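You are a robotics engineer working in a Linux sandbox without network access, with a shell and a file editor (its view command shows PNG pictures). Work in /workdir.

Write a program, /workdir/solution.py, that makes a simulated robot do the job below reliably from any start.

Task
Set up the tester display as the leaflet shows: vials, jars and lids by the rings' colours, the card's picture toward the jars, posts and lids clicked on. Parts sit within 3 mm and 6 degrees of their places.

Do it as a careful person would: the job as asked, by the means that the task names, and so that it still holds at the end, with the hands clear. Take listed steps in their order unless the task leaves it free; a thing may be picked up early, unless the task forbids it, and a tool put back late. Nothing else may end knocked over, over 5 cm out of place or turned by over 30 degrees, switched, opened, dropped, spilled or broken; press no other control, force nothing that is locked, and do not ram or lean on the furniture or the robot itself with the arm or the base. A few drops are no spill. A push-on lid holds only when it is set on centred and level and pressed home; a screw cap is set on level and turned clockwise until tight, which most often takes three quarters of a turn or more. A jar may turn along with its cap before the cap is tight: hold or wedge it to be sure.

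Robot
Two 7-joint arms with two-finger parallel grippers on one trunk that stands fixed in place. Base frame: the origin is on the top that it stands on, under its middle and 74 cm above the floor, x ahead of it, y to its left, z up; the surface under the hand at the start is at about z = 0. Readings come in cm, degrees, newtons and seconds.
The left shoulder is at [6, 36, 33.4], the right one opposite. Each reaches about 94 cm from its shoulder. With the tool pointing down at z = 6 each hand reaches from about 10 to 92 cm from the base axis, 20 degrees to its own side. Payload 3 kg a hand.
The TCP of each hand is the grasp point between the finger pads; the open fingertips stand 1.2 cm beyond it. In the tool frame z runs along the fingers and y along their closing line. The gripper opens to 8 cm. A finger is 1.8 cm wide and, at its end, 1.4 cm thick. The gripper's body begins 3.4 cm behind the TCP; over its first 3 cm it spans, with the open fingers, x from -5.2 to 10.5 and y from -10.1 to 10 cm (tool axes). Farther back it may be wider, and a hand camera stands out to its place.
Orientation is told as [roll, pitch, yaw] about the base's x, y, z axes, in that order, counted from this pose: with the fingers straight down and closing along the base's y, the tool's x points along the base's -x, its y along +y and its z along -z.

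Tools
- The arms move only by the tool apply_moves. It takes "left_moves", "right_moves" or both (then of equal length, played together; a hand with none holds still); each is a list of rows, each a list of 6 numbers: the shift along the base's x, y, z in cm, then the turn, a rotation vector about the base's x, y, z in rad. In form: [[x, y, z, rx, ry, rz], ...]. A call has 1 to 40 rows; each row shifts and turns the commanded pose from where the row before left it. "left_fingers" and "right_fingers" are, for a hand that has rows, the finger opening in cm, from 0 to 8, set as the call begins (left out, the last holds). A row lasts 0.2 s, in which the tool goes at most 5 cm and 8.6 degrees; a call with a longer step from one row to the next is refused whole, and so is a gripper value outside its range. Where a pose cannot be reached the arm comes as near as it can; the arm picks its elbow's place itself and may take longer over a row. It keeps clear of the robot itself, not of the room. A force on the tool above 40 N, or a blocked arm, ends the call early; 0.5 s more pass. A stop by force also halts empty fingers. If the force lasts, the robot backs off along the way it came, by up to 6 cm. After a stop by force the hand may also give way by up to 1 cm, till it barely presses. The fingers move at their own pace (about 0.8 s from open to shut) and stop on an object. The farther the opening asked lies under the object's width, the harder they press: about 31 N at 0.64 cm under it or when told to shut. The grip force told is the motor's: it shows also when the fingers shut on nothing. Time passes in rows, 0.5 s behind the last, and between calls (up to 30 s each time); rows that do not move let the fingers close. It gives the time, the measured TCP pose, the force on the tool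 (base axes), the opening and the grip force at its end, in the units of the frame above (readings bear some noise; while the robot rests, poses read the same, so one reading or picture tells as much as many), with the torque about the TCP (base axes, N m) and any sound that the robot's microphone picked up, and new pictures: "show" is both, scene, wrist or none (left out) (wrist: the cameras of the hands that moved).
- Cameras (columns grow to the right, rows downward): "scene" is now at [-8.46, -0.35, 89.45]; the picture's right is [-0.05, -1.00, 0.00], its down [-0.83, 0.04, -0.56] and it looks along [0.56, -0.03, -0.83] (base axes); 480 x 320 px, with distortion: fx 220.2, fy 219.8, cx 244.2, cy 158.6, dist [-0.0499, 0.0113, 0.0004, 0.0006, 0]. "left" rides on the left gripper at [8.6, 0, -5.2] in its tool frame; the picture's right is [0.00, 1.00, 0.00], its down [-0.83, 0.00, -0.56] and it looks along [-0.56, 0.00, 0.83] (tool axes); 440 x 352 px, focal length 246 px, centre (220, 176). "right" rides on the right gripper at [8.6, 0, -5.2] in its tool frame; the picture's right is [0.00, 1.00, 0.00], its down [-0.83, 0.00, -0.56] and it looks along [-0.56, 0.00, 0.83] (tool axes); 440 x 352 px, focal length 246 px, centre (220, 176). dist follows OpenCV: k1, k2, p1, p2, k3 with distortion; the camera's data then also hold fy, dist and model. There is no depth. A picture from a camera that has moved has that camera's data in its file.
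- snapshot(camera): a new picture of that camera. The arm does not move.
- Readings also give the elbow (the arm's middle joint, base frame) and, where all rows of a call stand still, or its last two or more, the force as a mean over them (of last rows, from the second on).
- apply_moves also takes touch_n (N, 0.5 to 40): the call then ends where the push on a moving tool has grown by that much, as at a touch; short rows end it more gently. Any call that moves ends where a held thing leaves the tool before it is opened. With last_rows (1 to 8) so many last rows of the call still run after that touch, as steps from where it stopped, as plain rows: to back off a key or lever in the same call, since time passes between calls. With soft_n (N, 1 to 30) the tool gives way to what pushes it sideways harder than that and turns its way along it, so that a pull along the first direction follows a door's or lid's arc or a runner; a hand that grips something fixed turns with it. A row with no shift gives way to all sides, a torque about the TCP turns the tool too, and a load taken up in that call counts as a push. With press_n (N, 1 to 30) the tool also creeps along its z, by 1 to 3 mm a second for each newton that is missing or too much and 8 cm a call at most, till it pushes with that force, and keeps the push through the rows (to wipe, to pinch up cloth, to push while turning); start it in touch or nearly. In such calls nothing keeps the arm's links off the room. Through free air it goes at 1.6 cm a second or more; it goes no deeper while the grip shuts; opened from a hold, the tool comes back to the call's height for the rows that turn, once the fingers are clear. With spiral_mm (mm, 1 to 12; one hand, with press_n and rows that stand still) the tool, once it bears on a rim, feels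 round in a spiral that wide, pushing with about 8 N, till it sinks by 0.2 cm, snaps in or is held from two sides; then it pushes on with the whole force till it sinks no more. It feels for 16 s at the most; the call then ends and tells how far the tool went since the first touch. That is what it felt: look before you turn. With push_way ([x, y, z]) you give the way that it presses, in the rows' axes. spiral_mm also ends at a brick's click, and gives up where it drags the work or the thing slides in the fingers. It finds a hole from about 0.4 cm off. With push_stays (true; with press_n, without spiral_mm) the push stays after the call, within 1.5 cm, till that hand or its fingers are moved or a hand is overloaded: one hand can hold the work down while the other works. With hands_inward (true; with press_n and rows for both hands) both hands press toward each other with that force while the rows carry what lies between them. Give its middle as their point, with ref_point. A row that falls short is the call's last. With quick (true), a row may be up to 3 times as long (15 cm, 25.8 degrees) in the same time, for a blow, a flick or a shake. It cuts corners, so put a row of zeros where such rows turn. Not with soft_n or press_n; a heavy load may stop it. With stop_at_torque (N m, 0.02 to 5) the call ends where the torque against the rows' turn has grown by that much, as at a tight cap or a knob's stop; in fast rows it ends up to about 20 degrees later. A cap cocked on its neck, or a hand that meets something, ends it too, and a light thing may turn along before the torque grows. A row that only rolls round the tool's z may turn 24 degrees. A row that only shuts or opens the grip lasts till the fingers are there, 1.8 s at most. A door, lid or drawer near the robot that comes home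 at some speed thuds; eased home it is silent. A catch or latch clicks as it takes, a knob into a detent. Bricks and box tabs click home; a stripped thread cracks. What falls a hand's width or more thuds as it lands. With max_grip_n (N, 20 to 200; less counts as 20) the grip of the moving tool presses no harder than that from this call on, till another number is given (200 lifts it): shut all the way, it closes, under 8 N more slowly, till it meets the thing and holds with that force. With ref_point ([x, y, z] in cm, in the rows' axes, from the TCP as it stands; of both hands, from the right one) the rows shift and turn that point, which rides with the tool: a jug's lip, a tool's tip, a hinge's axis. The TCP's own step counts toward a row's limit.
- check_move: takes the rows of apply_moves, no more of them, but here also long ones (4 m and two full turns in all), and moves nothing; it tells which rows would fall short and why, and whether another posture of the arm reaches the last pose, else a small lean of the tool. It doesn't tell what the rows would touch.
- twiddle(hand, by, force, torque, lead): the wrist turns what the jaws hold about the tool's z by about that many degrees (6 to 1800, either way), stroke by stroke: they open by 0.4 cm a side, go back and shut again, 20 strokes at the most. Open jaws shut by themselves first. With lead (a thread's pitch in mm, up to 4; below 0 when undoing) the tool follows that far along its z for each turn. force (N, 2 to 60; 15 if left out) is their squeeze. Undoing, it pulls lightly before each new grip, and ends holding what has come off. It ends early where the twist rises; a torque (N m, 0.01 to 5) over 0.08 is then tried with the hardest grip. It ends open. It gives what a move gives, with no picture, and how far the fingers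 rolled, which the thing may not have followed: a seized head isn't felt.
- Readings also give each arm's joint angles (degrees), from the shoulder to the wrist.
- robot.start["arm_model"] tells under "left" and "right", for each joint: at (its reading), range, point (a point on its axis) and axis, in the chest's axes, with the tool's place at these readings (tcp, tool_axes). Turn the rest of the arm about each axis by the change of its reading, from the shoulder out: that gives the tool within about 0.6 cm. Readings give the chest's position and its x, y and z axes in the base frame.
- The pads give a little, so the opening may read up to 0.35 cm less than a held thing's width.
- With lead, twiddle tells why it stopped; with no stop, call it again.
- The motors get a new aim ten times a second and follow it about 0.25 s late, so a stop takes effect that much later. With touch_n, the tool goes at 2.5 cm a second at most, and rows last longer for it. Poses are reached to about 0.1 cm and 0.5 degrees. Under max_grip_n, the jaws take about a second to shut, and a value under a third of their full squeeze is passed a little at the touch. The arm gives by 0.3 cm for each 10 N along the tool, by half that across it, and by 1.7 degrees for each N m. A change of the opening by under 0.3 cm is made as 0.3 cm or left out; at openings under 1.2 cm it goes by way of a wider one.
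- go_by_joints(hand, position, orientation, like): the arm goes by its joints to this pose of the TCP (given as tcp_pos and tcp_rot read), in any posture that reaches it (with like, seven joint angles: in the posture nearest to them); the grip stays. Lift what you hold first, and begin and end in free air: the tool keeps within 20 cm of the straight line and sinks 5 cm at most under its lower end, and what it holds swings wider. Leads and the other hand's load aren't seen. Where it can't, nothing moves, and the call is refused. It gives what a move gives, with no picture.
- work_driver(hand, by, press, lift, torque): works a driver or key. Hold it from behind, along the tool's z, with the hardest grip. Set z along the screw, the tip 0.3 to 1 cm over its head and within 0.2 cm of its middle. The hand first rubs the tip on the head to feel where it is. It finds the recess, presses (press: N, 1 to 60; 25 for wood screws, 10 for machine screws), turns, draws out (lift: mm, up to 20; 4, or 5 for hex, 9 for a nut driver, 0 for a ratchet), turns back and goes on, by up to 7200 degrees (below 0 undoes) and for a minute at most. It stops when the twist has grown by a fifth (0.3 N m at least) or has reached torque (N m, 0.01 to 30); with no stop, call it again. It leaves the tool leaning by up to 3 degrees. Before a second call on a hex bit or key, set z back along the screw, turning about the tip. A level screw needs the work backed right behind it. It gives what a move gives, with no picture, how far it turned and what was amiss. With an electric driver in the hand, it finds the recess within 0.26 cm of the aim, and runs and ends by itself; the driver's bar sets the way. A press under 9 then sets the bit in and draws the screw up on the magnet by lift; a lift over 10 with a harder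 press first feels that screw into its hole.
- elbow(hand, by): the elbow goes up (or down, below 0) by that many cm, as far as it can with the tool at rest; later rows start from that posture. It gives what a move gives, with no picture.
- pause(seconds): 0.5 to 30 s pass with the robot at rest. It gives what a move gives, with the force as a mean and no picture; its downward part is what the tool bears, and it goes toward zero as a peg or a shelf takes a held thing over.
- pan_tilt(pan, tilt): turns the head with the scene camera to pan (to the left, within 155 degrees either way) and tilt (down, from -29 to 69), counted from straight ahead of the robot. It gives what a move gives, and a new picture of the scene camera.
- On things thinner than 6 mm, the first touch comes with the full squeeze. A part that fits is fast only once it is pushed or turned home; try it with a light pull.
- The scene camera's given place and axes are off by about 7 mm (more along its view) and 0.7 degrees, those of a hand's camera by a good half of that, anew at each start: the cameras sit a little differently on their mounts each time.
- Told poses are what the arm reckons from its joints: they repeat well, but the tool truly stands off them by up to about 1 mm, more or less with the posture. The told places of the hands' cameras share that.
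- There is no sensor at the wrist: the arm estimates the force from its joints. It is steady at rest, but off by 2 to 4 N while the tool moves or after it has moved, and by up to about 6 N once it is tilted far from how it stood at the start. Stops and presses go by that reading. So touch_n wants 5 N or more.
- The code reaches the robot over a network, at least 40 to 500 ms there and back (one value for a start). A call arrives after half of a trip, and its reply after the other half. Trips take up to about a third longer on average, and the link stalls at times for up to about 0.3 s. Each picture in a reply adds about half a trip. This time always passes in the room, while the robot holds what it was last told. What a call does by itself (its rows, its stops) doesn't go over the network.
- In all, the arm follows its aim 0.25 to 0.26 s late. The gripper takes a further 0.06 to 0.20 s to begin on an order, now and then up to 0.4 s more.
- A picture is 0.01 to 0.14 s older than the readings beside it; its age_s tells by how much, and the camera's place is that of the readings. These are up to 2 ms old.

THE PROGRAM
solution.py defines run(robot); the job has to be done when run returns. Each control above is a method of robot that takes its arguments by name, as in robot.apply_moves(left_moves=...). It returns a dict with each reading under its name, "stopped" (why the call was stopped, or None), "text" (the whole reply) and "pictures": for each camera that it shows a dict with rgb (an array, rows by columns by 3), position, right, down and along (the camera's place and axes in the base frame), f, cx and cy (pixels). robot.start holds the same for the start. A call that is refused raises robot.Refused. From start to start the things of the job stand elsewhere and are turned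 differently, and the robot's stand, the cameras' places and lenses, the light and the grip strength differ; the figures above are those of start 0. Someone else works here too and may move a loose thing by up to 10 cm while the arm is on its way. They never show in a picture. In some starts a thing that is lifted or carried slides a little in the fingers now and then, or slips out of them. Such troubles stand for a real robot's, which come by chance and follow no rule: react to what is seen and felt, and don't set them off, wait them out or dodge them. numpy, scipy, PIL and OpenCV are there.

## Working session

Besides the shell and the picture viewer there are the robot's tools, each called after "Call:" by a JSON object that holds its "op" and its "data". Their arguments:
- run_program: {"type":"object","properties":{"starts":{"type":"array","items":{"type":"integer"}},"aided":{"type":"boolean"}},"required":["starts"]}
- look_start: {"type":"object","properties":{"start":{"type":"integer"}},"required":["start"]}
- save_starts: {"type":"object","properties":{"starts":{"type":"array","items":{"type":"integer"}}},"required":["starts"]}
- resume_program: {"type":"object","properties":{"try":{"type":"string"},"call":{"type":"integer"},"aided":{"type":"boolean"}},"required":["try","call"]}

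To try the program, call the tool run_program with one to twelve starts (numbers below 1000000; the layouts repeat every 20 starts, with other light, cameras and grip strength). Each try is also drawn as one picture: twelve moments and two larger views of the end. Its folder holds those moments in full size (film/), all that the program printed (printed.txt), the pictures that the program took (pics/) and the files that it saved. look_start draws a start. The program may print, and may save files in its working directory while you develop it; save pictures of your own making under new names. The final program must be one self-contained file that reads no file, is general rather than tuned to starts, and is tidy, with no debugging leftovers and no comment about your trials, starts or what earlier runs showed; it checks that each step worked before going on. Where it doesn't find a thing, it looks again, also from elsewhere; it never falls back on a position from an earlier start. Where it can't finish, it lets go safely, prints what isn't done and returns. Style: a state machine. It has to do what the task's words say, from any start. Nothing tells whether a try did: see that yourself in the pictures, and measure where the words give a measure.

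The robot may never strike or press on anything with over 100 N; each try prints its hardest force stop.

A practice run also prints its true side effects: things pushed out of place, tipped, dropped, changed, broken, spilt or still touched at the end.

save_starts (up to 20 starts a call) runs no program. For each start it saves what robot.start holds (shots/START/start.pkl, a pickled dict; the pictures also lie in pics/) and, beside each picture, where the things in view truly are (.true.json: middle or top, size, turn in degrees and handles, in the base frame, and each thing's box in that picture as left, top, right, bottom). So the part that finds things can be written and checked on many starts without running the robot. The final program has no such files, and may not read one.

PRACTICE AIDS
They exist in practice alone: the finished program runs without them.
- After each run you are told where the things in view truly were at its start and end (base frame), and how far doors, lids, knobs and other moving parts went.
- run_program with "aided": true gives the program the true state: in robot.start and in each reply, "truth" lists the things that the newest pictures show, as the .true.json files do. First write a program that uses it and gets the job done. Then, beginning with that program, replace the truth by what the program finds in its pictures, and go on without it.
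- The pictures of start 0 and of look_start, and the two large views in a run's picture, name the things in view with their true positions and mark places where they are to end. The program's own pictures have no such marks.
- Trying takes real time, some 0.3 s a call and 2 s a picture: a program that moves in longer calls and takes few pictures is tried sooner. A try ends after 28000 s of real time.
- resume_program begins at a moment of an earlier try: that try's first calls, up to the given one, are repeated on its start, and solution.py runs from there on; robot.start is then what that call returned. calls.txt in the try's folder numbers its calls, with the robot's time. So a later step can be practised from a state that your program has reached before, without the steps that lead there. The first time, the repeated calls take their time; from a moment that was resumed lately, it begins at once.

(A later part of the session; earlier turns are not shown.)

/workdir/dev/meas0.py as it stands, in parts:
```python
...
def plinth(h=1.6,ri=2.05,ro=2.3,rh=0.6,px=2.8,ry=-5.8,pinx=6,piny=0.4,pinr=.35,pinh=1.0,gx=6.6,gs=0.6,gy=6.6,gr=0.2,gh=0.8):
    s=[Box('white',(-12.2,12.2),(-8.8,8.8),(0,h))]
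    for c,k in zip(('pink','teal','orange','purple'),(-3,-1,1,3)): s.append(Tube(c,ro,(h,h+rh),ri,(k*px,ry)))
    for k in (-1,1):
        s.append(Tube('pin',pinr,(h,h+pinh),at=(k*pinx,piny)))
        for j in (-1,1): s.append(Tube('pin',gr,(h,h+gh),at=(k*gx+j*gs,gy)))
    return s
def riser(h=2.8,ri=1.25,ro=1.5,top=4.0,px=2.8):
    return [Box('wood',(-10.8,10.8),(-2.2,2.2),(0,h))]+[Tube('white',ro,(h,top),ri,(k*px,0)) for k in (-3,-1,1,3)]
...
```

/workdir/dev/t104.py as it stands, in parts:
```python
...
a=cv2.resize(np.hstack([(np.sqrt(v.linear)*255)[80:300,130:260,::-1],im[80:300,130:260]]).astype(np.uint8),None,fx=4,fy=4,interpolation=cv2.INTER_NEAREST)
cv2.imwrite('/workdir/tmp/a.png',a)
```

Call:
{"op": "run_program", "data": {"starts": [112,113,114,115,116,117,118,119,120,121,122,123], "aided": false}}

```text
start 112: the program ran to its end; ended at 828 s after 467 calls; force stops 0; side effects: none; picture: runs/049_start112/film.png
truly, at the start (base frame, cm): display plinth middle [51.7, -0.9, 1.3], turned 151.0 degrees; display riser middle [48.3, -32.4, 2.6], turned -107.0 degrees; header card middle [35.8, -33.1, 4.8], turned 90.0 degrees; pink serum vial middle [66.0, -26.5, 3.2], turned 172.0 degrees; pink cream jar middle [61.3, 18.3, 2.2], turned -124.0 degrees; teal serum vial middle [60.5, -38.7, 3.8], turned 93.0 degrees; teal cream jar middle [59.0, 27.7, 2.2], turned 90.0 degrees; orange serum vial middle [57.5, -24.5, 3.8], turned 90.0 degrees; orange cream jar middle [50.6, 17.0, 2.2], turned -1.0 degrees; purple serum vial middle [62.4, -33.6, 3.8], turned -101.0 degrees; purple cream jar middle [52.0, 27.7, 2.2], turned 90.0 degrees; card post middle [41.0, 35.5, 4.6], turned 90.0 degrees; card post middle [52.0, 35.5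, 4.6], turned 90.0 degrees; pink jar lid middle [38.0, 27.7, 1.3], turned 90.0 degrees; teal jar lid middle [37.4, 19.5, 1.3], turned 63.0 degrees; orange jar lid middle [45.0, 27.7, 1.3], turned 90.0 degrees
truly, at the end (base frame, cm): display plinth middle [51.7, -0.8, 1.3], turned 151.0 degrees; display riser middle [51.1, -2.1, 3.4], turned -29.0 degrees; header card middle [48.3, -7.1, 11.8], turned 151.0 degrees; pink serum vial middle [58.8, -6.2, 7.4], turned -172.0 degrees; pink cream jar middle [61.9, -0.2, 3.0], turned -139.0 degrees; teal serum vial middle [53.7, -3.4, 7.4], turned 154.0 degrees; teal cream jar middle [56.9, 2.6, 3.0], turned 60.0 degrees; orange serum vial middle [48.6, -0.6, 7.4], turned 76.0 degrees; orange cream jar middle [51.9, 5.3, 3.0], turned 15.0 degrees; purple serum vial middle [43.5, 2.1, 7.4], turned -55.0 degrees; purple cream jar middle [46.7, 8.2, 3.0], turned 98.0 degrees; card post middle [42.2, -3.7, 5.4], turned 151.0 degrees; card post middle [54.4, -10.4, 5.4], turned 151.0 degrees; pink jar lid middle [61.9, -0.2, 4.5], turned 60.0 degrees; teal jar lid middle [56.9, 2.6, 4.5], turned 42.0 degrees; orange jar lid middle [51.9, 5.3, 4.5], turned 120.0 degrees
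post: set
post: set
riser: set
card: set
pink vial: set
orange vial: set
purple vial: set
teal vial: set
purple jar: set
pink jar: set
teal jar: set
orange jar: set
purple lid: set
teal lid: set
orange lid: set
pink lid: set
The display is set up.

start 113: the program ran to its end; ended at 851 s after 458 calls; force stops 0; side effects: none; picture: runs/049_start113/film.png
truly, at the start (base frame, cm): display plinth middle [57.3, 1.4, 1.3], turned 11.0 degrees; display riser middle [47.5, -28.0, 2.6], turned 108.0 degrees; header card middle [36.2, -32.5, 4.8], turned 90.0 degrees; pink serum vial middle [67.9, -29.2, 3.2], turned 75.0 degrees; pink cream jar middle [59.0, 20.5, 2.2], turned 90.0 degrees; teal serum vial middle [56.2, -48.5, 1.1], turned 2.0 degrees; teal cream jar middle [66.8, 16.7, 1.6], turned 86.0 degrees; orange serum vial middle [56.0, -22.1, 3.8], turned -75.0 degrees; orange cream jar middle [52.0, 20.5, 2.2], turned 90.0 degrees; purple serum vial middle [61.2, -35.8, 3.8], turned 7.0 degrees; purple cream jar middle [52.0, 27.7, 2.2], turned 90.0 degrees; card post middle [41.0, 35.5, 4.6], turned 90.0 degrees; card post middle [52.0, 35.5, 4.6], turned 90.0 degrees; pink jar lid middle [38.0, 27.7, 1.3], turned 90.0 degrees; teal jar lid middle [38.0, 20.5, 1.3], turned 90.0 degrees; orange jar lid middle [45.0, 27.7, 1.3], turned 90.0 degrees
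truly, at the end (base frame, cm): display plinth middle [57.3, 1.4, 1.3], turned 11.0 degrees; display riser middle [57.1, 2.7, 3.4], turned 11.0 degrees; header card middle [56.1, 8.3, 11.8], turned 11.0 degrees; pink serum vial middle [48.6, 0.9, 7.4], turned 105.0 degrees; pink cream jar middle [50.0, -5.7, 3.0], turned -15.0 degrees; teal serum vial middle [54.3, 2.1, 7.4], turned 117.0 degrees; teal cream jar middle [55.6, -4.6, 3.0], turned -46.0 degrees; orange serum vial middle [59.9, 3.2, 7.4], turned -60.0 degrees; orange cream jar middle [61.3, -3.4, 3.0], turned 75.0 degrees; purple serum vial middle [65.7, 4.4, 7.4], turned 38.0 degrees; purple cream jar middle [66.9, -2.3, 3.0], turned 46.0 degrees; card post middle [62.8, 9.7, 5.4], turned 11.0 degrees; card post middle [49.1, 7.0, 5.4], turned -169.0 degrees; pink jar lid middle [50.0, -5.7, 4.5], turned 60.0 degrees; teal jar lid middle [55.6, -4.6, 4.5], turned 45.0 degrees; orange jar lid middle [61.3, -3.4, 4.5], turned 120.0 degrees
post: set
post: set
riser: set
card: set
teal vial: set
purple vial: set
orange vial: set
pink vial: set
purple jar: set
orange jar: set
pink jar: set
teal jar: set
purple lid: set
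pink lid: set
teal lid: set
orange lid: set
The display is set up.

start 114: the program ran to its end; ended at 809 s after 452 calls; force stops 0; side effects: none; picture: runs/049_start114/film.png
truly, at the start (base frame, cm): display plinth middle [52.1, -2.0, 1.3], turned 82.0 degrees; display riser middle [46.3, -31.9, 2.6], turned 91.0 degrees; header card middle [36.0, -32.0, 4.8], turned 91.0 degrees; pink serum vial middle [56.6, -30.1, 3.8], turned 68.0 degrees; pink cream jar middle [67.9, 20.3, 1.6], turned 155.0 degrees; teal serum vial middle [40.6, -38.0, 3.8], turned -48.0 degrees; teal cream jar middle [67.3, 28.1, 1.6], turned -132.0 degrees; orange serum vial middle [57.7, -23.4, 3.8], turned 91.0 degrees; orange cream jar middle [52.0, 20.5, 2.2], turned 90.0 degrees; purple serum vial middle [57.8, -34.6, 3.8], turned 91.0 degrees; purple cream jar middle [53.1, 27.3, 2.2], turned -28.0 degrees; card post middle [41.0, 35.5, 4.6], turned 90.0 degrees; card post middle [52.0, 35.5, 4.6], turned 90.0 degrees; pink jar lid middle [38.0, 27.7, 1.3], turned 90.0 degrees; teal jar lid middle [38.0, 20.5, 1.3], turned 90.0 degrees; orange jar lid middle [45.0, 27.7, 1.3], turned 90.0 degrees
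truly, at the end (base frame, cm): display plinth middle [51.9, -1.9, 1.3], turned 83.0 degrees; display riser middle [50.5, -1.7, 3.4], turned 83.0 degrees; header card middle [44.9, -1.1, 11.8], turned 83.0 degrees; pink serum vial middle [49.4, -10.3, 7.4], turned 99.0 degrees; pink cream jar middle [56.2, -11.2, 3.0], turned 125.0 degrees; teal serum vial middle [50.1, -4.5, 7.4], turned -63.0 degrees; teal cream jar middle [56.9, -5.5, 3.0], turned -162.0 degrees; orange serum vial middle [50.9, 1.2, 7.4], turned 135.0 degrees; orange cream jar middle [57.7, 0.2, 3.0], turned 75.0 degrees; purple serum vial middle [51.7, 6.9, 7.4], turned 137.0 degrees; purple cream jar middle [58.4, 6.0, 3.0], turned -37.0 degrees; card post middle [45.7, 5.9, 5.4], turned 83.0 degrees; card post middle [44.0, -8.0, 5.4], turned 83.0 degrees; pink jar lid middle [56.2, -11.2, 4.5], turned 45.0 degrees; teal jar lid middle [56.9, -5.5, 4.5], turned 75.0 degrees; orange jar lid middle [57.7, 0.2, 4.5], turned 74.0 degrees
post: set
post: set
riser: set
card: set
purple vial: set
orange vial: set
pink vial: set
teal vial: set
purple jar: set
orange jar: set
pink jar: set
teal jar: set
orange lid: set
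pink lid: set
teal lid: set
purple lid: set
The display is set up.

start 115: the program ran to its end; ended at 1023 s after 467 calls; force stops 0; side effects: none; picture: runs/049_start115/film.png
truly, at the start (base frame, cm): display plinth middle [53.3, 8.8, 1.3], turned 157.0 degrees; display riser middle [65.4, -24.8, 2.4], turned 98.0 degrees; header card middle [36.8, -20.6, 4.8], turned 89.0 degrees; pink serum vial middle [58.6, -18.3, 3.8], turned 89.0 degrees; pink cream jar middle [67.8, 38.7, 1.6], turned 130.0 degrees; teal serum vial middle [55.4, -30.4, 3.8], turned 141.0 degrees; teal cream jar middle [59.0, 37.7, 2.2], turned 90.0 degrees; orange serum vial middle [58.8, -12.7, 3.8], turned 89.0 degrees; orange cream jar middle [56.3, 29.3, 2.2], turned -2.0 degrees; purple serum vial middle [58.5, -23.9, 3.8], turned 89.0 degrees; purple cream jar middle [52.0, 37.7, 2.2], turned 90.0 degrees; card post middle [41.0, 45.5, 4.6], turned 90.0 degrees; card post middle [52.0, 45.5, 4.6], turned 90.0 degrees; pink jar lid middle [38.0, 37.7, 1.3], turned 90.0 degrees; teal jar lid middle [38.0, 30.5, 1.3], turned 90.0 degrees; orange jar lid middle [45.0, 37.7, 1.3], turned 90.0 degrees
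truly, at the end (base frame, cm): display plinth middle [53.3, 8.6, 1.3], turned 158.0 degrees; display riser middle [52.8, 7.4, 3.4], turned 158.0 degrees; header card middle [50.7, 2.0, 11.8], turned 158.0 degrees; pink serum vial middle [60.9, 4.1, 7.4], turned 179.0 degrees; pink cream jar middle [63.4, 10.4, 3.0], turned 102.0 degrees; teal serum vial middle [55.5, 6.3, 7.4], turned -174.0 degrees; teal cream jar middle [58.1, 12.6, 3.0], turned 59.0 degrees; orange serum vial middle [50.1, 8.5, 7.4], turned 179.0 degrees; orange cream jar middle [52.7, 14.8, 3.0], turned -31.0 degrees; purple serum vial middle [44.7, 10.7, 7.4], turned 118.0 degrees; purple cream jar middle [47.4, 17.0, 3.0], turned 135.0 degrees; card post middle [44.1, 4.7, 5.4], turned 158.0 degrees; card post middle [57.1, -0.6, 5.4], turned 158.0 degrees; pink jar lid middle [63.4, 10.4, 4.5], turned 105.0 degrees; teal jar lid middle [58.1, 12.6, 4.5], turned -153.0 degrees; orange jar lid middle [52.7, 14.8, 4.5], turned 105.0 degrees
post: set
post: set
riser: set
card: set
pink vial: set
purple vial: set
orange vial: set
teal vial: set
orange jar: set
grasp (purple jar): the left hand was stopped: stopped in row 4 (left hand): the held thing left the tool; the commanded pose is now the measured one
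purple jar: set
teal jar: set
pink jar: set
purple lid: set
teal lid: set
orange lid: set
pink lid: set
The display is set up.

start 116: the program ran to its end; ended at 914 s after 454 calls; force stops 0; side effects: none; picture: runs/049_start116/film.png
truly, at the start (base frame, cm): display plinth middle [51.3, -2.7, 1.3], turned 171.0 degrees; display riser middle [66.5, -33.7, 2.3], turned 97.0 degrees; header card middle [36.2, -32.5, 4.8], turned 90.0 degrees; pink serum vial middle [56.3, -31.5, 3.8], turned 82.0 degrees; pink cream jar middle [67.5, 23.9, 1.6], turned 57.0 degrees; teal serum vial middle [48.5, -36.9, 3.8], turned 176.0 degrees; teal cream jar middle [59.0, 25.9, 2.2], turned 91.0 degrees; orange serum vial middle [55.0, -27.1, 3.8], turned 113.0 degrees; orange cream jar middle [52.1, 18.6, 2.2], turned 91.0 degrees; purple serum vial middle [58.0, -35.3, 3.8], turned 90.0 degrees; purple cream jar middle [52.0, 25.8, 2.2], turned 91.0 degrees; card post middle [40.9, 33.4, 4.6], turned 91.0 degrees; card post middle [51.9, 33.6, 4.6], turned 91.0 degrees; pink jar lid middle [38.0, 25.6, 1.3], turned 91.0 degrees; teal jar lid middle [38.1, 18.4, 1.3], turned 91.0 degrees; orange jar lid middle [45.0, 25.7, 1.3], turned 91.0 degrees
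truly, at the end (base frame, cm): display plinth middle [51.3, -2.7, 1.3], turned 171.0 degrees; display riser middle [51.1, -4.0, 3.4], turned 171.0 degrees; header card middle [50.2, -9.7, 11.8], turned 171.0 degrees; pink serum vial middle [59.7, -5.4, 7.4], turned 172.0 degrees; pink cream jar middle [60.8, 1.3, 3.0], turned 57.0 degrees; teal serum vial middle [54.0, -4.4, 7.4], turned -154.0 degrees; teal cream jar middle [55.1, 2.3, 3.0], turned 58.0 degrees; orange serum vial middle [48.3, -3.5, 7.4], turned 112.0 degrees; orange cream jar middle [49.4, 3.3, 3.0], turned 91.0 degrees; purple serum vial middle [42.5, -2.6, 7.4], turned 135.0 degrees; purple cream jar middle [43.7, 4.1, 3.0], turned 31.0 degrees; card post middle [57.1, -10.8, 5.4], turned 171.0 degrees; card post middle [43.3, -8.5, 5.4], turned -9.0 degrees; pink jar lid middle [60.8, 1.3, 4.5], turned 76.0 degrees; teal jar lid middle [55.1, 2.3, 4.5], turned 73.0 degrees; orange jar lid middle [49.4, 3.3, 4.5], turned 150.0 degrees
post: set
post: set
riser: set
card: set
orange vial: set
pink vial: set
purple vial: set
teal vial: set
purple jar: set
teal jar: set
pink jar: set
orange jar: set
purple lid: set
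orange lid: set
pink lid: set
teal lid: set
The display is set up.

start 117: the program ran to its end; ended at 955 s after 476 calls; force stops 0; side effects: none; picture: runs/049_start117/film.png
truly, at the start (base frame, cm): display plinth middle [55.1, 8.3, 1.3], turned -8.0 degrees; display riser middle [46.5, -17.8, 2.6], turned 124.0 degrees; header card middle [36.2, -27.5, 4.8], turned 90.0 degrees; pink serum vial middle [57.3, -25.5, 3.8], turned -42.0 degrees; pink cream jar middle [67.9, 23.7, 1.6], turned -110.0 degrees; teal serum vial middle [61.9, -43.3, 1.1], turned 3.0 degrees; teal cream jar middle [67.8, 31.1, 1.6], turned 21.0 degrees; orange serum vial middle [66.5, -19.5, 3.2], turned 60.0 degrees; orange cream jar middle [51.8, 25.7, 2.2], turned 91.0 degrees; purple serum vial middle [61.7, -29.2, 3.8], turned -72.0 degrees; purple cream jar middle [51.7, 32.9, 2.2], turned 91.0 degrees; card post middle [40.6, 40.6, 4.6], turned 91.0 degrees; card post middle [51.6, 40.7, 4.6], turned 91.0 degrees; pink jar lid middle [37.7, 32.7, 1.3], turned 91.0 degrees; teal jar lid middle [37.0, 26.5, 1.3], turned 124.0 degrees; orange jar lid middle [44.5, 33.9, 1.3], turned -70.0 degrees
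truly, at the end (base frame, cm): display plinth middle [55.1, 8.2, 1.3], turned -8.0 degrees; display riser middle [55.3, 9.5, 3.4], turned 172.0 degrees; header card middle [56.1, 15.2, 11.8], turned -8.0 degrees; pink serum vial middle [46.7, 10.8, 7.4], turned 3.0 degrees; teal serum vial middle [52.5, 9.9, 7.4], turned 126.0 degrees; teal cream jar middle [51.4, 3.2, 3.0], turned 6.0 degrees; orange serum vial middle [58.2, 9.1, 7.4], turned 95.0 degrees; orange cream jar middle [57.1, 2.3, 3.0], turned -142.0 degrees; purple serum vial middle [63.9, 8.2, 7.4], turned -72.0 degrees; purple cream jar middle [62.9, 1.6, 3.0], turned 94.0 degrees; card post middle [49.1, 16.2, 5.4], turned 172.0 degrees; card post middle [63.0, 14.2, 5.4], turned 172.0 degrees; pink jar lid middle [45.7, 4.0, 4.5], turned 61.0 degrees; teal jar lid middle [51.4, 3.2, 4.5], turned 110.0 degrees; orange jar lid middle [57.1, 2.3, 4.5], turned -88.0 degrees; purple jar lid middle [62.9, 1.6, 4.5], turned -18.0 degrees
post: set
post: set
riser: set
card: set
teal vial: set
purple vial: set
pink vial: set
orange vial: set
purple jar: set
pink jar: set
teal jar: set
orange jar: set
teal lid: set
pink lid: set
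orange lid: set
purple lid: set
The display is set up.

start 118: the program ran to its end; ended at 962 s after 511 calls; force stops 0; side effects: none; picture: runs/049_start118/film.png
truly, at the start (base frame, cm): display plinth middle [47.1, 5.9, 1.3], turned -48.0 degrees; display riser middle [58.6, -18.2, 2.6], turned 111.0 degrees; header card middle [55.7, -32.7, 4.8], turned 135.0 degrees; pink serum vial middle [70.0, -14.6, 3.8], turned 102.0 degrees; pink cream jar middle [34.8, 23.2, 2.2], turned 122.0 degrees; teal serum vial middle [83.1, -19.6, 3.2], turned 59.0 degrees; teal cream jar middle [33.8, 34.6, 1.6], turned -66.0 degrees; orange serum vial middle [64.8, -10.3, 3.8], turned 155.0 degrees; orange cream jar middle [29.3, 15.9, 2.2], turned 135.0 degrees; purple serum vial middle [81.0, -14.7, 3.2], turned 34.0 degrees; purple cream jar middle [22.4, 20.7, 2.2], turned 40.0 degrees; card post middle [11.0, 18.7, 4.6], turned 135.0 degrees; card post middle [18.7, 26.5, 4.6], turned 135.0 degrees; pink jar lid middle [14.4, 11.1, 1.3], turned 135.0 degrees; teal jar lid middle [19.4, 6.0, 1.3], turned 135.0 degrees; orange jar lid middle [19.3, 16.1, 1.3], turned 135.0 degrees
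truly, at the end (base frame, cm): display plinth middle [46.3, 5.4, 1.3], turned -48.0 degrees; display riser middle [47.4, 6.3, 3.4], turned 132.0 degrees; header card middle [51.6, 10.1, 11.8], turned -48.0 degrees; pink serum vial middle [41.5, 12.7, 7.4], turned 148.0 degrees; pink cream jar middle [36.4, 8.2, 3.0], turned 110.0 degrees; teal serum vial middle [45.4, 8.4, 7.4], turned 90.0 degrees; teal cream jar middle [40.3, 3.8, 3.0], turned -72.0 degrees; orange serum vial middle [49.3, 4.1, 7.4], turned 171.0 degrees; orange cream jar middle [44.2, -0.5, 3.0], turned 126.0 degrees; purple serum vial middle [53.2, -0.2, 7.4], turned 35.0 degrees; purple cream jar middle [48.1, -4.7, 3.0], turned 12.0 degrees; card post middle [56.3, 5.0, 5.4], turned 133.0 degrees; card post middle [46.9, 15.3, 5.4], turned 132.0 degrees; pink jar lid middle [36.4, 8.2, 4.5], turned -13.0 degrees; teal jar lid middle [40.3, 3.8, 4.5], turned 134.0 degrees; orange jar lid middle [44.2, -0.5, 4.5], turned 110.0 degrees
align (post): the right hand was stopped: stopped in row 10 (right hand): the held thing left the tool; the commanded pose is now the measured one
post: set
insert (post): it stands on the rim of its seat
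insert (post): it stands on the rim of its seat
post: set
riser: set
card: set
pink vial: set
orange vial: set
purple vial: set
teal vial: set
orange jar: set
purple jar: set
pink jar: set
teal jar: set
purple lid: set
teal lid: set
orange lid: set
pink lid: set
The display is set up.

start 119: the program ran to its end; ended at 940 s after 465 calls; force stops 0; side effects: none; picture: runs/049_start119/film.png
truly, at the start (base frame, cm): display plinth middle [53.3, -7.2, 1.3], turned 154.0 degrees; display riser middle [47.1, -33.7, 2.6], turned 104.0 degrees; header card middle [36.2, -37.5, 4.8], turned 90.0 degrees; pink serum vial middle [61.1, -34.6, 3.8], turned -166.0 degrees; pink cream jar middle [68.8, 17.3, 1.6], turned 66.0 degrees; teal serum vial middle [66.8, -50.2, 1.1], turned -95.0 degrees; teal cream jar middle [61.1, 22.9, 2.2], turned -18.0 degrees; orange serum vial middle [62.4, -30.1, 3.8], turned -5.0 degrees; orange cream jar middle [52.0, 15.5, 2.2], turned 90.0 degrees; purple serum vial middle [60.1, -42.0, 3.8], turned 133.0 degrees; purple cream jar middle [52.0, 22.7, 2.2], turned 90.0 degrees; card post middle [41.0, 30.5, 4.6], turned 90.0 degrees; card post middle [52.0, 30.5, 4.6], turned 90.0 degrees; pink jar lid middle [38.0, 22.7, 1.3], turned 90.0 degrees; teal jar lid middle [38.0, 15.5, 1.3], turned 90.0 degrees; orange jar lid middle [45.0, 22.7, 1.3], turned 90.0 degrees
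truly, at the end (base frame, cm): display plinth middle [52.9, -7.0, 1.3], turned 155.0 degrees; display riser middle [52.4, -8.3, 3.4], turned 155.0 degrees; header card middle [50.2, -13.5, 11.8], turned 155.0 degrees; pink serum vial middle [60.4, -11.9, 7.4], turned -75.0 degrees; pink cream jar middle [63.0, -5.7, 3.0], turned 51.0 degrees; teal serum vial middle [55.0, -9.5, 7.4], turned -158.0 degrees; teal cream jar middle [57.9, -3.3, 3.0], turned -48.0 degrees; orange serum vial middle [49.8, -7.0, 7.4], turned 41.0 degrees; orange cream jar middle [52.5, -0.9, 3.0], turned 81.0 degrees; purple serum vial middle [44.5, -4.6, 7.4], turned -151.0 degrees; purple cream jar middle [47.3, 1.5, 3.0], turned 63.0 degrees; card post middle [43.6, -10.6, 5.4], turned 155.0 degrees; card post middle [56.3, -16.4, 5.4], turned 155.0 degrees; pink jar lid middle [63.0, -5.7, 4.5], turned 60.0 degrees; teal jar lid middle [57.9, -3.3, 4.5], turned 120.0 degrees; orange jar lid middle [52.5, -0.9, 4.5], turned 121.0 degrees
post: set
post: set
riser: set
card: set
teal vial: set
pink vial: set
purple vial: set
orange vial: set
purple jar: set
teal jar: set
orange jar: set
pink jar: set
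purple lid: set
teal lid: set
orange lid: set
pink lid: set
The display is set up.

start 120: the program ran to its end; ended at 1086 s after 487 calls; force stops 0; side effects: none; picture: runs/049_start120/film.png
truly, at the start (base frame, cm): display plinth middle [55.2, -2.2, 1.3], turned -70.0 degrees; display riser middle [48.0, -27.7, 2.6], turned 134.0 degrees; header card middle [36.2, -32.5, 4.8], turned 90.0 degrees; pink serum vial middle [67.5, -27.8, 3.2], turned 174.0 degrees; pink cream jar middle [68.4, 22.5, 1.6], turned -172.0 degrees; teal serum vial middle [58.1, -44.6, 3.8], turned -179.0 degrees; teal cream jar middle [61.7, 28.4, 2.2], turned -111.0 degrees; orange serum vial middle [67.3, -22.3, 1.1], turned 96.0 degrees; orange cream jar middle [52.0, 20.5, 2.2], turned 90.0 degrees; purple serum vial middle [66.9, -34.3, 3.2], turned -44.0 degrees; purple cream jar middle [52.0, 27.7, 2.2], turned 90.0 degrees; card post middle [41.0, 35.5, 4.6], turned 90.0 degrees; card post middle [52.0, 35.5, 4.6], turned 90.0 degrees; pink jar lid middle [38.0, 27.7, 1.3], turned 90.0 degrees; teal jar lid middle [38.0, 20.5, 1.3], turned 90.0 degrees; orange jar lid middle [45.0, 27.7, 1.3], turned 90.0 degrees
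truly, at the end (base frame, cm): display plinth middle [55.2, -2.2, 1.3], turned -70.0 degrees; display riser middle [56.5, -1.7, 3.4], turned 110.0 degrees; header card middle [61.8, 0.2, 11.8], turned -70.0 degrees; pink serum vial middle [53.4, 6.5, 7.4], turned -157.0 degrees; pink cream jar middle [47.0, 4.1, 3.0], turned 154.0 degrees; teal serum vial middle [55.4, 1.0, 7.4], turned -134.0 degrees; teal cream jar middle [49.0, -1.3, 3.0], turned -141.0 degrees; orange serum vial middle [57.5, -4.3, 7.4], turned 61.0 degrees; orange cream jar middle [50.9, -6.7, 3.0], turned 48.0 degrees; purple serum vial middle [59.5, -9.9, 7.4], turned -14.0 degrees; purple cream jar middle [53.0, -12.2, 3.0], turned 45.0 degrees; card post middle [59.5, 6.8, 5.4], turned 110.0 degrees; card post middle [64.2, -6.4, 5.4], turned 110.0 degrees; pink jar lid middle [47.0, 4.1, 4.5], turned 45.0 degrees; teal jar lid middle [49.0, -1.3, 4.5], turned 0.0 degrees; orange jar lid middle [50.9, -6.7, 4.5], turned 58.0 degrees
post: set
post: set
riser: set
card: set
teal vial: set
pink vial: set
purple vial: set
orange vial: set
purple jar: set
carry (orange jar): the left hand was stopped: stopped in row 5 (left hand): the held thing left the tool; the commanded pose is now the measured one
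orange jar: set
teal jar: set
pink jar: set
purple lid: set
pink lid: set
orange lid: set
teal lid: set
The display is set up.

start 121: the program ran to its end; ended at 819 s after 453 calls; force stops 0; side effects: none; picture: runs/049_start121/film.png
truly, at the start (base frame, cm): display plinth middle [53.6, -4.3, 1.3], turned 157.0 degrees; display riser middle [47.6, -29.9, 2.6], turned 122.0 degrees; header card middle [36.2, -32.5, 4.8], turned 90.0 degrees; pink serum vial middle [58.0, -29.7, 3.8], turned 90.0 degrees; pink cream jar middle [59.0, 20.5, 2.2], turned 90.0 degrees; teal serum vial middle [66.0, -40.9, 3.2], turned -92.0 degrees; teal cream jar middle [67.0, 18.6, 1.6], turned 165.0 degrees; orange serum vial middle [66.5, -23.7, 3.2], turned 60.0 degrees; orange cream jar middle [52.0, 20.5, 2.2], turned 90.0 degrees; purple serum vial middle [67.0, -35.9, 3.2], turned 108.0 degrees; purple cream jar middle [52.0, 27.7, 2.2], turned 90.0 degrees; card post middle [41.0, 35.5, 4.6], turned 90.0 degrees; card post middle [52.0, 35.5, 4.6], turned 90.0 degrees; pink jar lid middle [38.0, 27.7, 1.3], turned 90.0 degrees; teal jar lid middle [38.0, 20.5, 1.3], turned 90.0 degrees; orange jar lid middle [44.0, 25.9, 1.3], turned -104.0 degrees
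truly, at the end (base frame, cm): display plinth middle [53.6, -4.3, 1.3], turned 156.0 degrees; display riser middle [53.0, -5.5, 3.4], turned 156.0 degrees; header card middle [50.8, -10.8, 11.8], turned 157.0 degrees; pink serum vial middle [60.9, -8.9, 7.4], turned 106.0 degrees; pink cream jar middle [63.7, -2.7, 3.0], turned 90.0 degrees; teal serum vial middle [55.6, -6.6, 7.4], turned -31.0 degrees; teal cream jar middle [58.4, -0.4, 3.0], turned 163.0 degrees; orange serum vial middle [50.3, -4.2, 7.4], turned 105.0 degrees; orange cream jar middle [53.0, 2.0, 3.0], turned 89.0 degrees; purple serum vial middle [45.1, -1.9, 7.4], turned -117.0 degrees; purple cream jar middle [47.9, 4.2, 3.0], turned 60.0 degrees; card post middle [57.2, -13.6, 5.4], turned 157.0 degrees; card post middle [44.3, -8.0, 5.4], turned -23.0 degrees; pink jar lid middle [63.7, -2.7, 4.5], turned 60.0 degrees; teal jar lid middle [58.4, -0.4, 4.5], turned 120.0 degrees; orange jar lid middle [53.0, 2.0, 4.5], turned -119.0 degrees
post: set
post: set
riser: set
card: set
pink vial: set
purple vial: set
orange vial: set
teal vial: set
purple jar: set
pink jar: set
orange jar: set
teal jar: set
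purple lid: set
orange lid: set
pink lid: set
teal lid: set
The display is set up.

start 122: the program ran to its end; ended at 1017 s after 460 calls; force stops 0; side effects: none; picture: runs/049_start122/film.png
truly, at the start (base frame, cm): display plinth middle [51.3, 3.3, 1.3], turned -107.0 degrees; display riser middle [46.5, -27.5, 2.6], turned 90.0 degrees; header card middle [36.2, -27.5, 4.8], turned 90.0 degrees; pink serum vial middle [59.1, -27.3, 3.8], turned 7.0 degrees; pink cream jar middle [67.6, 32.8, 1.6], turned 168.0 degrees; teal serum vial middle [66.7, -33.4, 1.1], turned -91.0 degrees; teal cream jar middle [59.0, 32.7, 2.2], turned 90.0 degrees; orange serum vial middle [67.6, -17.1, 3.2], turned 137.0 degrees; orange cream jar middle [52.0, 25.5, 2.2], turned 90.0 degrees; purple serum vial middle [65.4, -26.3, 3.2], turned 68.0 degrees; purple cream jar middle [52.0, 32.7, 2.2], turned 90.0 degrees; card post middle [41.0, 40.5, 4.6], turned 90.0 degrees; card post middle [52.0, 40.5, 4.6], turned 90.0 degrees; pink jar lid middle [38.0, 32.7, 1.3], turned 90.0 degrees; teal jar lid middle [38.0, 25.5, 1.3], turned 90.0 degrees; orange jar lid middle [45.0, 32.7, 1.3], turned 90.0 degrees
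truly, at the end (base frame, cm): display plinth middle [51.3, 3.1, 1.3], turned -107.0 degrees; display riser middle [52.6, 2.7, 3.4], turned 74.0 degrees; header card middle [58.1, 1.1, 11.8], turned -107.0 degrees; pink serum vial middle [55.0, 11.1, 7.4], turned 37.0 degrees; pink cream jar middle [48.6, 13.0, 3.0], turned 138.0 degrees; teal serum vial middle [53.4, 5.5, 7.4], turned -162.0 degrees; teal cream jar middle [46.9, 7.5, 3.0], turned 60.0 degrees; orange serum vial middle [51.8, 0.0, 7.4], turned 151.0 degrees; orange cream jar middle [45.2, 2.0, 3.0], turned 65.0 degrees; purple serum vial middle [50.2, -5.7, 7.4], turned 99.0 degrees; purple cream jar middle [43.6, -3.7, 3.0], turned 46.0 degrees; card post middle [56.1, -5.6, 5.4], turned 74.0 degrees; card post middle [60.1, 7.8, 5.4], turned 73.0 degrees; pink jar lid middle [48.6, 13.0, 4.5], turned 76.0 degrees; teal jar lid middle [46.9, 7.5, 4.5], turned 15.0 degrees; orange jar lid middle [45.2, 2.0, 4.5], turned 60.0 degrees
post: set
post: set
riser: set
card: set
teal vial: set
pink vial: set
purple vial: set
orange vial: set
purple jar: set
teal jar: set
orange jar: set
pink jar: set
purple lid: set
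pink lid: set
orange lid: set
teal lid: set
The display is set up.

start 123: the program ran to its end; ended at 1025 s after 466 calls; force stops 0; side effects: none; picture: runs/049_start123/film.png
truly, at the start (base frame, cm): display plinth middle [54.0, -6.2, 1.3], turned 177.0 degrees; display riser middle [49.1, -42.2, 2.6], turned 21.0 degrees; header card middle [35.8, -35.0, 4.8], turned 89.0 degrees; pink serum vial middle [65.7, -32.9, 3.2], turned 168.0 degrees; pink cream jar middle [58.8, 13.0, 2.2], turned 125.0 degrees; teal serum vial middle [67.4, -48.5, 3.2], turned 119.0 degrees; teal cream jar middle [67.2, 25.3, 1.6], turned -176.0 degrees; orange serum vial middle [54.2, -29.6, 3.8], turned 10.0 degrees; orange cream jar middle [51.4, 13.3, 2.2], turned -147.0 degrees; purple serum vial middle [66.1, -42.4, 3.2], turned -77.0 degrees; purple cream jar middle [52.0, 22.7, 2.2], turned 90.0 degrees; card post middle [41.0, 30.5, 4.6], turned 90.0 degrees; card post middle [52.0, 30.5, 4.6], turned 90.0 degrees; pink jar lid middle [38.0, 22.7, 1.3], turned 90.0 degrees; teal jar lid middle [38.0, 15.5, 1.3], turned 90.0 degrees; orange jar lid middle [45.0, 22.7, 1.3], turned 90.0 degrees
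truly, at the end (base frame, cm): display plinth middle [54.1, -6.2, 1.3], turned 177.0 degrees; display riser middle [54.0, -7.6, 3.4], turned -3.0 degrees; header card middle [53.7, -13.3, 11.8], turned 177.0 degrees; pink serum vial middle [62.8, -8.0, 7.4], turned -163.0 degrees; pink cream jar middle [63.0, -1.2, 3.0], turned 108.0 degrees; teal serum vial middle [57.0, -7.7, 7.4], turned 166.0 degrees; teal cream jar middle [57.3, -0.9, 3.0], turned 155.0 degrees; orange serum vial middle [51.1, -7.4, 7.4], turned -5.0 degrees; orange cream jar middle [51.4, -0.6, 3.0], turned -162.0 degrees; purple serum vial middle [45.4, -7.1, 7.4], turned -53.0 degrees; purple cream jar middle [45.6, -0.3, 3.0], turned 60.0 degrees; card post middle [46.7, -13.0, 5.4], turned 177.0 degrees; card post middle [60.7, -13.7, 5.4], turned -3.0 degrees; pink jar lid middle [63.0, -1.2, 4.5], turned 70.0 degrees; teal jar lid middle [57.3, -0.9, 4.5], turned 134.0 degrees; orange jar lid middle [51.4, -0.6, 4.5], turned 90.0 degrees
post: set
post: set
riser: set
card: set
orange vial: set
pink vial: set
purple vial: set
teal vial: set
orange jar: set
carry (pink jar): the left hand was stopped: stopped in row 2 (left hand): the held thing left the tool; the commanded pose is now the measured one
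pink jar: set
purple jar: set
teal jar: set
purple lid: set
orange lid: set
pink lid: set
teal lid: set
The display is set up.
```

```bash
cd /workdir && cp solution.py tmp/final_049.py && cp -r dev tmp/dev_bak_049 && md5sum solution.py runs/049_start112/solution.py && cat > tmp/chk049.py <<'E'
import numpy as np
# plinth(x,y,yaw), riser(x,y,yaw), card(x,y,yaw), posts, vials(p,t,o,pu), jars or lids(p,t,o,pu)
D={
112:((51.7,-.8,151),(51.1,-2.1,-29),(48.3,-7.1,151),[(42.2,-3.7),(54.4,-10.4)],[(58.8,-6.2),(53.7,-3.4),(48.6,-.6),(43.5,2.1)],[(61.9,-.2),(56.9,2.6),(51.9,5.3),(46.7,8.2)]),
113:((57.3,1.4,11),(57.1,2.7,11),(56.1,8.3,11),[(62.8,9.7),(49.1,7.0)],[(48.6,.9),(54.3,2.1),(59.9,3.2),(65.7,4.4)],[(50,-5.7),(55.6,-4.6),(61.3,-3.4),(66.9,-2.3)]),
114:((51.9,-1.9,83),(50.5,-1.7,83),(44.9,-1.1,83),[(45.7,5.9),(44,-8)],[(49.4,-10.3),(50.1,-4.5),(50.9,1.2),(51.7,6.9)],[(56.2,-11.2),(56.9,-5.5),(57.7,.2),(58.4,6)]),
115:((53.3,8.6,158),(52.8,7.4,158),(50.7,2,158),[(44.1,4.7),(57.1,-.6)],[(60.9,4.1),(55.5,6.3),(50.1,8.5),(44.7,10.7)],[(63.4,10.4),(58.1,12.6),(52.7,14.8),(47.4,17)]),
116:((51.3,-2.7,171),(51.1,-4,171),(50.2,-9.7,171),[(57.1,-10.8),(43.3,-8.5)],[(59.7,-5.4),(54,-4.4),(48.3,-3.5),(42.5,-2.6)],[(60.8,1.3),(55.1,2.3),(49.4,3.3),(43.7,4.1)]),
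117:((55.1,8.2,-8),(55.3,9.5,172),(56.1,15.2,-8),[(49.1,16.2),(63,14.2)],[(46.7,10.8),(52.5,9.9),(58.2,9.1),(63.9,8.2)],[(45.7,4),(51.4,3.2),(57.1,2.3),(62.9,1.6)]),
118:((46.3,5.4,-48),(47.4,6.3,132),(51.6,10.1,-48),[(56.3,5),(46.9,15.3)],[(41.5,12.7),(45.4,8.4),(49.3,4.1),(53.2,-.2)],[(36.4,8.2),(40.3,3.8),(44.2,-.5),(48.1,-4.7)]),
119:((52.9,-7,155),(52.4,-8.3,155),(50.2,-13.5,155),[(43.6,-10.6),(56.3,-16.4)],[(60.4,-11.9),(55,-9.5),(49.8,-7),(44.5,-4.6)],[(63,-5.7),(57.9,-3.3),(52.5,-.9),(47.3,1.5)]),
120:((55.2,-2.2,-70),(56.5,-1.7,110),(61.8,.2,-70),[(59.5,6.8),(64.2,-6.4)],[(53.4,6.5),(55.4,1),(57.5,-4.3),(59.5,-9.9)],[(47,4.1),(49,-1.3),(50.9,-6.7),(53,-12.2)]),
121:((53.6,-4.3,156.5),(53,-5.5,156),(50.8,-10.8,157),[(57.2,-13.6),(44.3,-8)],[(60.9,-8.9),(55.6,-6.6),(50.3,-4.2),(45.1,-1.9)],[(63.7,-2.7),(58.4,-.4),(53,2),(47.9,4.2)]),
122:((51.3,3.1,-107),(52.6,2.7,74),(58.1,1.1,-107),[(56.1,-5.6),(60.1,7.8)],[(55,11.1),(53.4,5.5),(51.8,0),(50.2,-5.7)],[(48.6,13),(46.9,7.5),(45.2,2),(43.6,-3.7)]),
123:((54.1,-6.2,177),(54,-7.6,-3),(53.7,-13.3,177),[(46.7,-13),(60.7,-13.7)],[(62.8,-8),(57,-7.7),(51.1,-7.4),(45.4,-7.1)],[(63,-1.2),(57.3,-.9),(51.4,-.6),(45.6,-.3)])}
C=(-8.7,-2.9,2.9,8.7)
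for s,(P,R,K,posts,V,J) in D.items():
    a=np.radians(P[2]); M=np.array([[np.cos(a),-np.sin(a)],[np.sin(a),np.cos(a)]]); loc=lambda p:M.T@(np.array(p[:2])-P[:2])
    e=lambda p,q:np.linalg.norm(loc(p)-q)
    print(s,'riser %.2f card %.2f (turn %.1f) posts %.2f vials %.2f jars %.2f'%(e(R,(0,1.4)),e(K,(0,7.1)),(K[2]-P[2]+180)%360-180,max(min(e(p,(x,7.1)) for x in(-7,7)) for p in posts),max(e(p,(x,1.4)) for p,x in zip(V,C)),max(e(p,(x,-5.5)) for p,x in zip(J,C))))
E
python3 tmp/chk049.py
```

```text
c651b248cf0cb96f3d3c25ee0ad179f8  solution.py
c651b248cf0cb96f3d3c25ee0ad179f8  runs/049_start112/solution.py
112 riser 0.11 card 0.10 (turn 0.0) posts 0.11 vials 0.17 jars 0.14
113 riser 0.10 card 0.17 (turn 0.0) posts 0.04 vials 0.24 jars 0.20
114 riser 0.03 card 0.08 (turn 0.0) posts 0.02 vials 0.13 jars 0.12
115 riser 0.10 card 0.06 (turn 0.0) posts 0.08 vials 0.14 jars 0.11
116 riser 0.08 card 0.02 (turn 0.0) posts 0.12 vials 0.15 jars 0.15
117 riser 0.09 card 0.03 (turn 0.0) posts 0.06 vials 0.18 jars 0.12
118 riser 0.07 card 0.06 (turn 0.0) posts 0.06 vials 0.10 jars 0.08
119 riser 0.10 card 0.31 (turn 0.0) posts 0.13 vials 0.21 jars 0.17
120 riser 0.03 card 0.08 (turn 0.0) posts 0.08 vials 0.15 jars 0.16
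121 riser 0.09 card 0.03 (turn 0.5) posts 0.05 vials 0.24 jars 0.17
122 riser 0.04 card 0.08 (turn 0.0) posts 0.09 vials 0.20 jars 0.14
123 riser 0.03 card 0.03 (turn 0.0) posts 0.09 vials 0.10 jars 0.11
```

View /workdir/runs/049_start118/film.png

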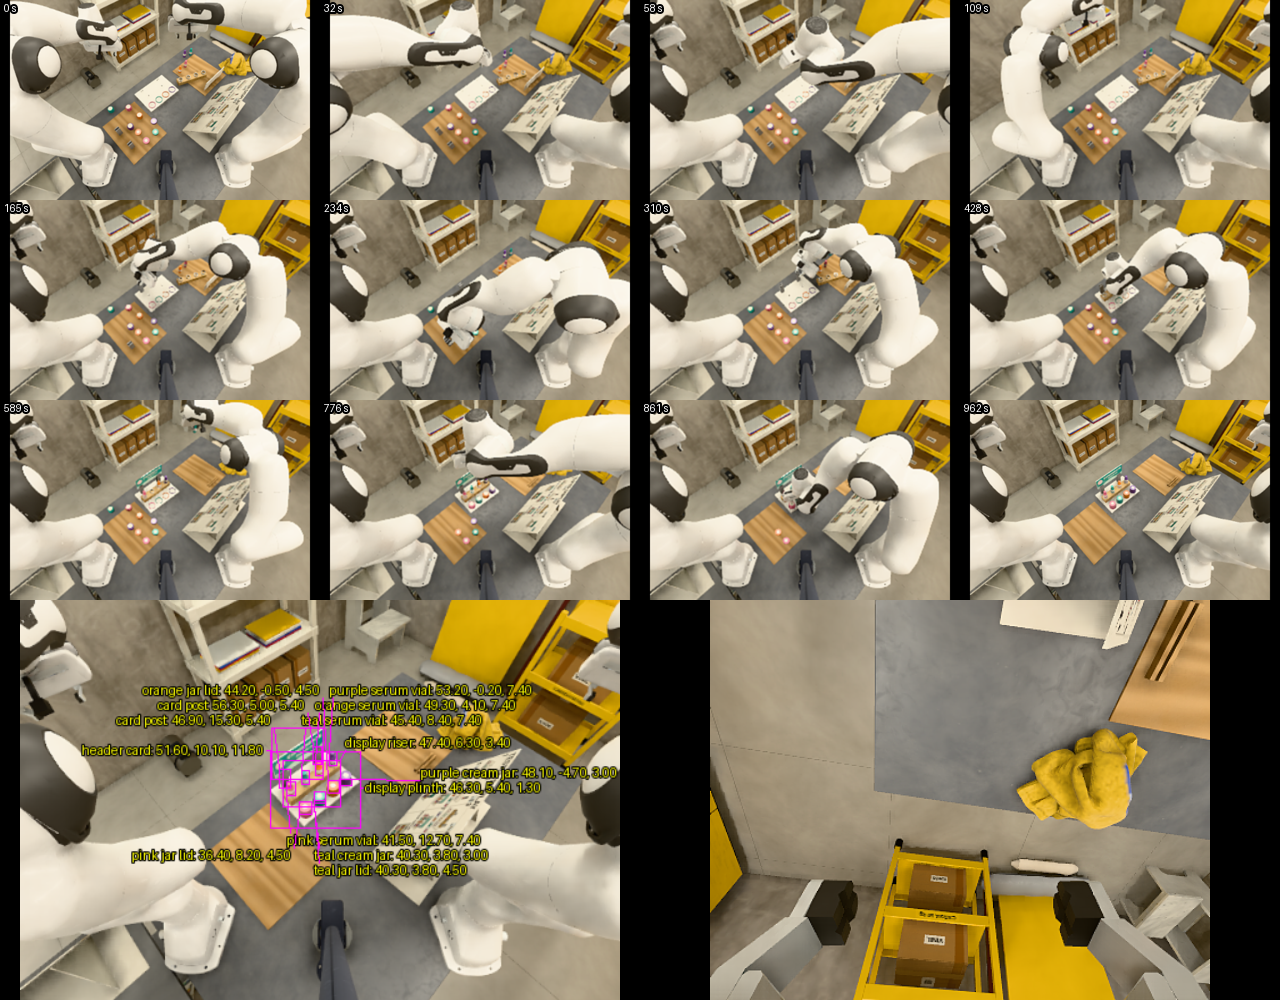

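```bash
cd /workdir/dev && d=/workdir/runs/049_start119; ls $d/pics/*.png | xargs -n1 basename | tr '\n' ' '; echo; python3 - <<'E'
from lib import *
d='/workdir/runs/049_start119/pics/'
fs=[f for f in sorted(glob.glob(d+'*.png')) if 135<int(os.path.basename(f)[:3])<200]
ims=[]
for f in fs:
    im=cv2.imread(f); im=cv2.resize(im,(330,264),interpolation=cv2.INTER_AREA); cv2.putText(im,os.path.basename(f),(4,16),0,0.5,(0,0,255),1); ims.append(im)
while len(ims)%4: ims.append(0*ims[0])
cv2.imwrite('/workdir/tmp/a.png',np.vstack([np.hstack(ims[i:i+4]) for i in range(0,len(ims),4)]))
E
```

```text
000_left.png 000_right.png 000_scene.png 006_scene.png 010_left.png 015_left.png 020_left.png 025_left.png 032_right.png 037_right.png 042_right.png 047_right.png 051_scene.png 054_left.png 061_right.png 066_right.png 071_right.png 077_left.png 082_left.png 084_left.png 091_left.png 094_left.png 096_left.png 109_left.png 115_right.png 117_right.png 124_right.png 126_right.png 137_right.png 141_right.png 147_left.png 149_left.png 156_left.png 159_left.png 161_left.png 168_left.png 174_right.png 179_left.png 182_left.png 188_left.png 190_left.png 200_left.png 206_right.png 208_right.png 215_right.png 218_right.png 222_right.png 224_right.png 230_right.png 235_right.png 237_right.png 243_right.png 246_right.png 248_right.png 256_right.png 261_right.png 263_right.png 269_right.png 271_right.png 274_right.png 280_right.png 284_right.png 286_right.png 293_right.png 295_right.png 297_right.png 303_right.png 309_left.png 311_left.png 317_left.png 319_left.png 322_left.png 330_left.png 335_left.png 337_left.png 343_left.png 345_left.png 351_left.png 356_left.png 358_left.png 364_left.png 366_left.png 368_left.png 374_left.png 379_left.png 381_left.png 387_left.png 389_left.png 398_left.png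 402_left.png 404_left.png 410_left.png 413_left.png 424_left.png 428_left.png 430_left.png 437_left.png 439_left.png 441_left.png 453_left.png 458_left.png 460_left.png 466_left.png 468_left.png 470_left.png 482_left.png 487_right.png 489_right.png 495_right.png 497_right.png 499_right.png 509_right.png 514_left.png 
```

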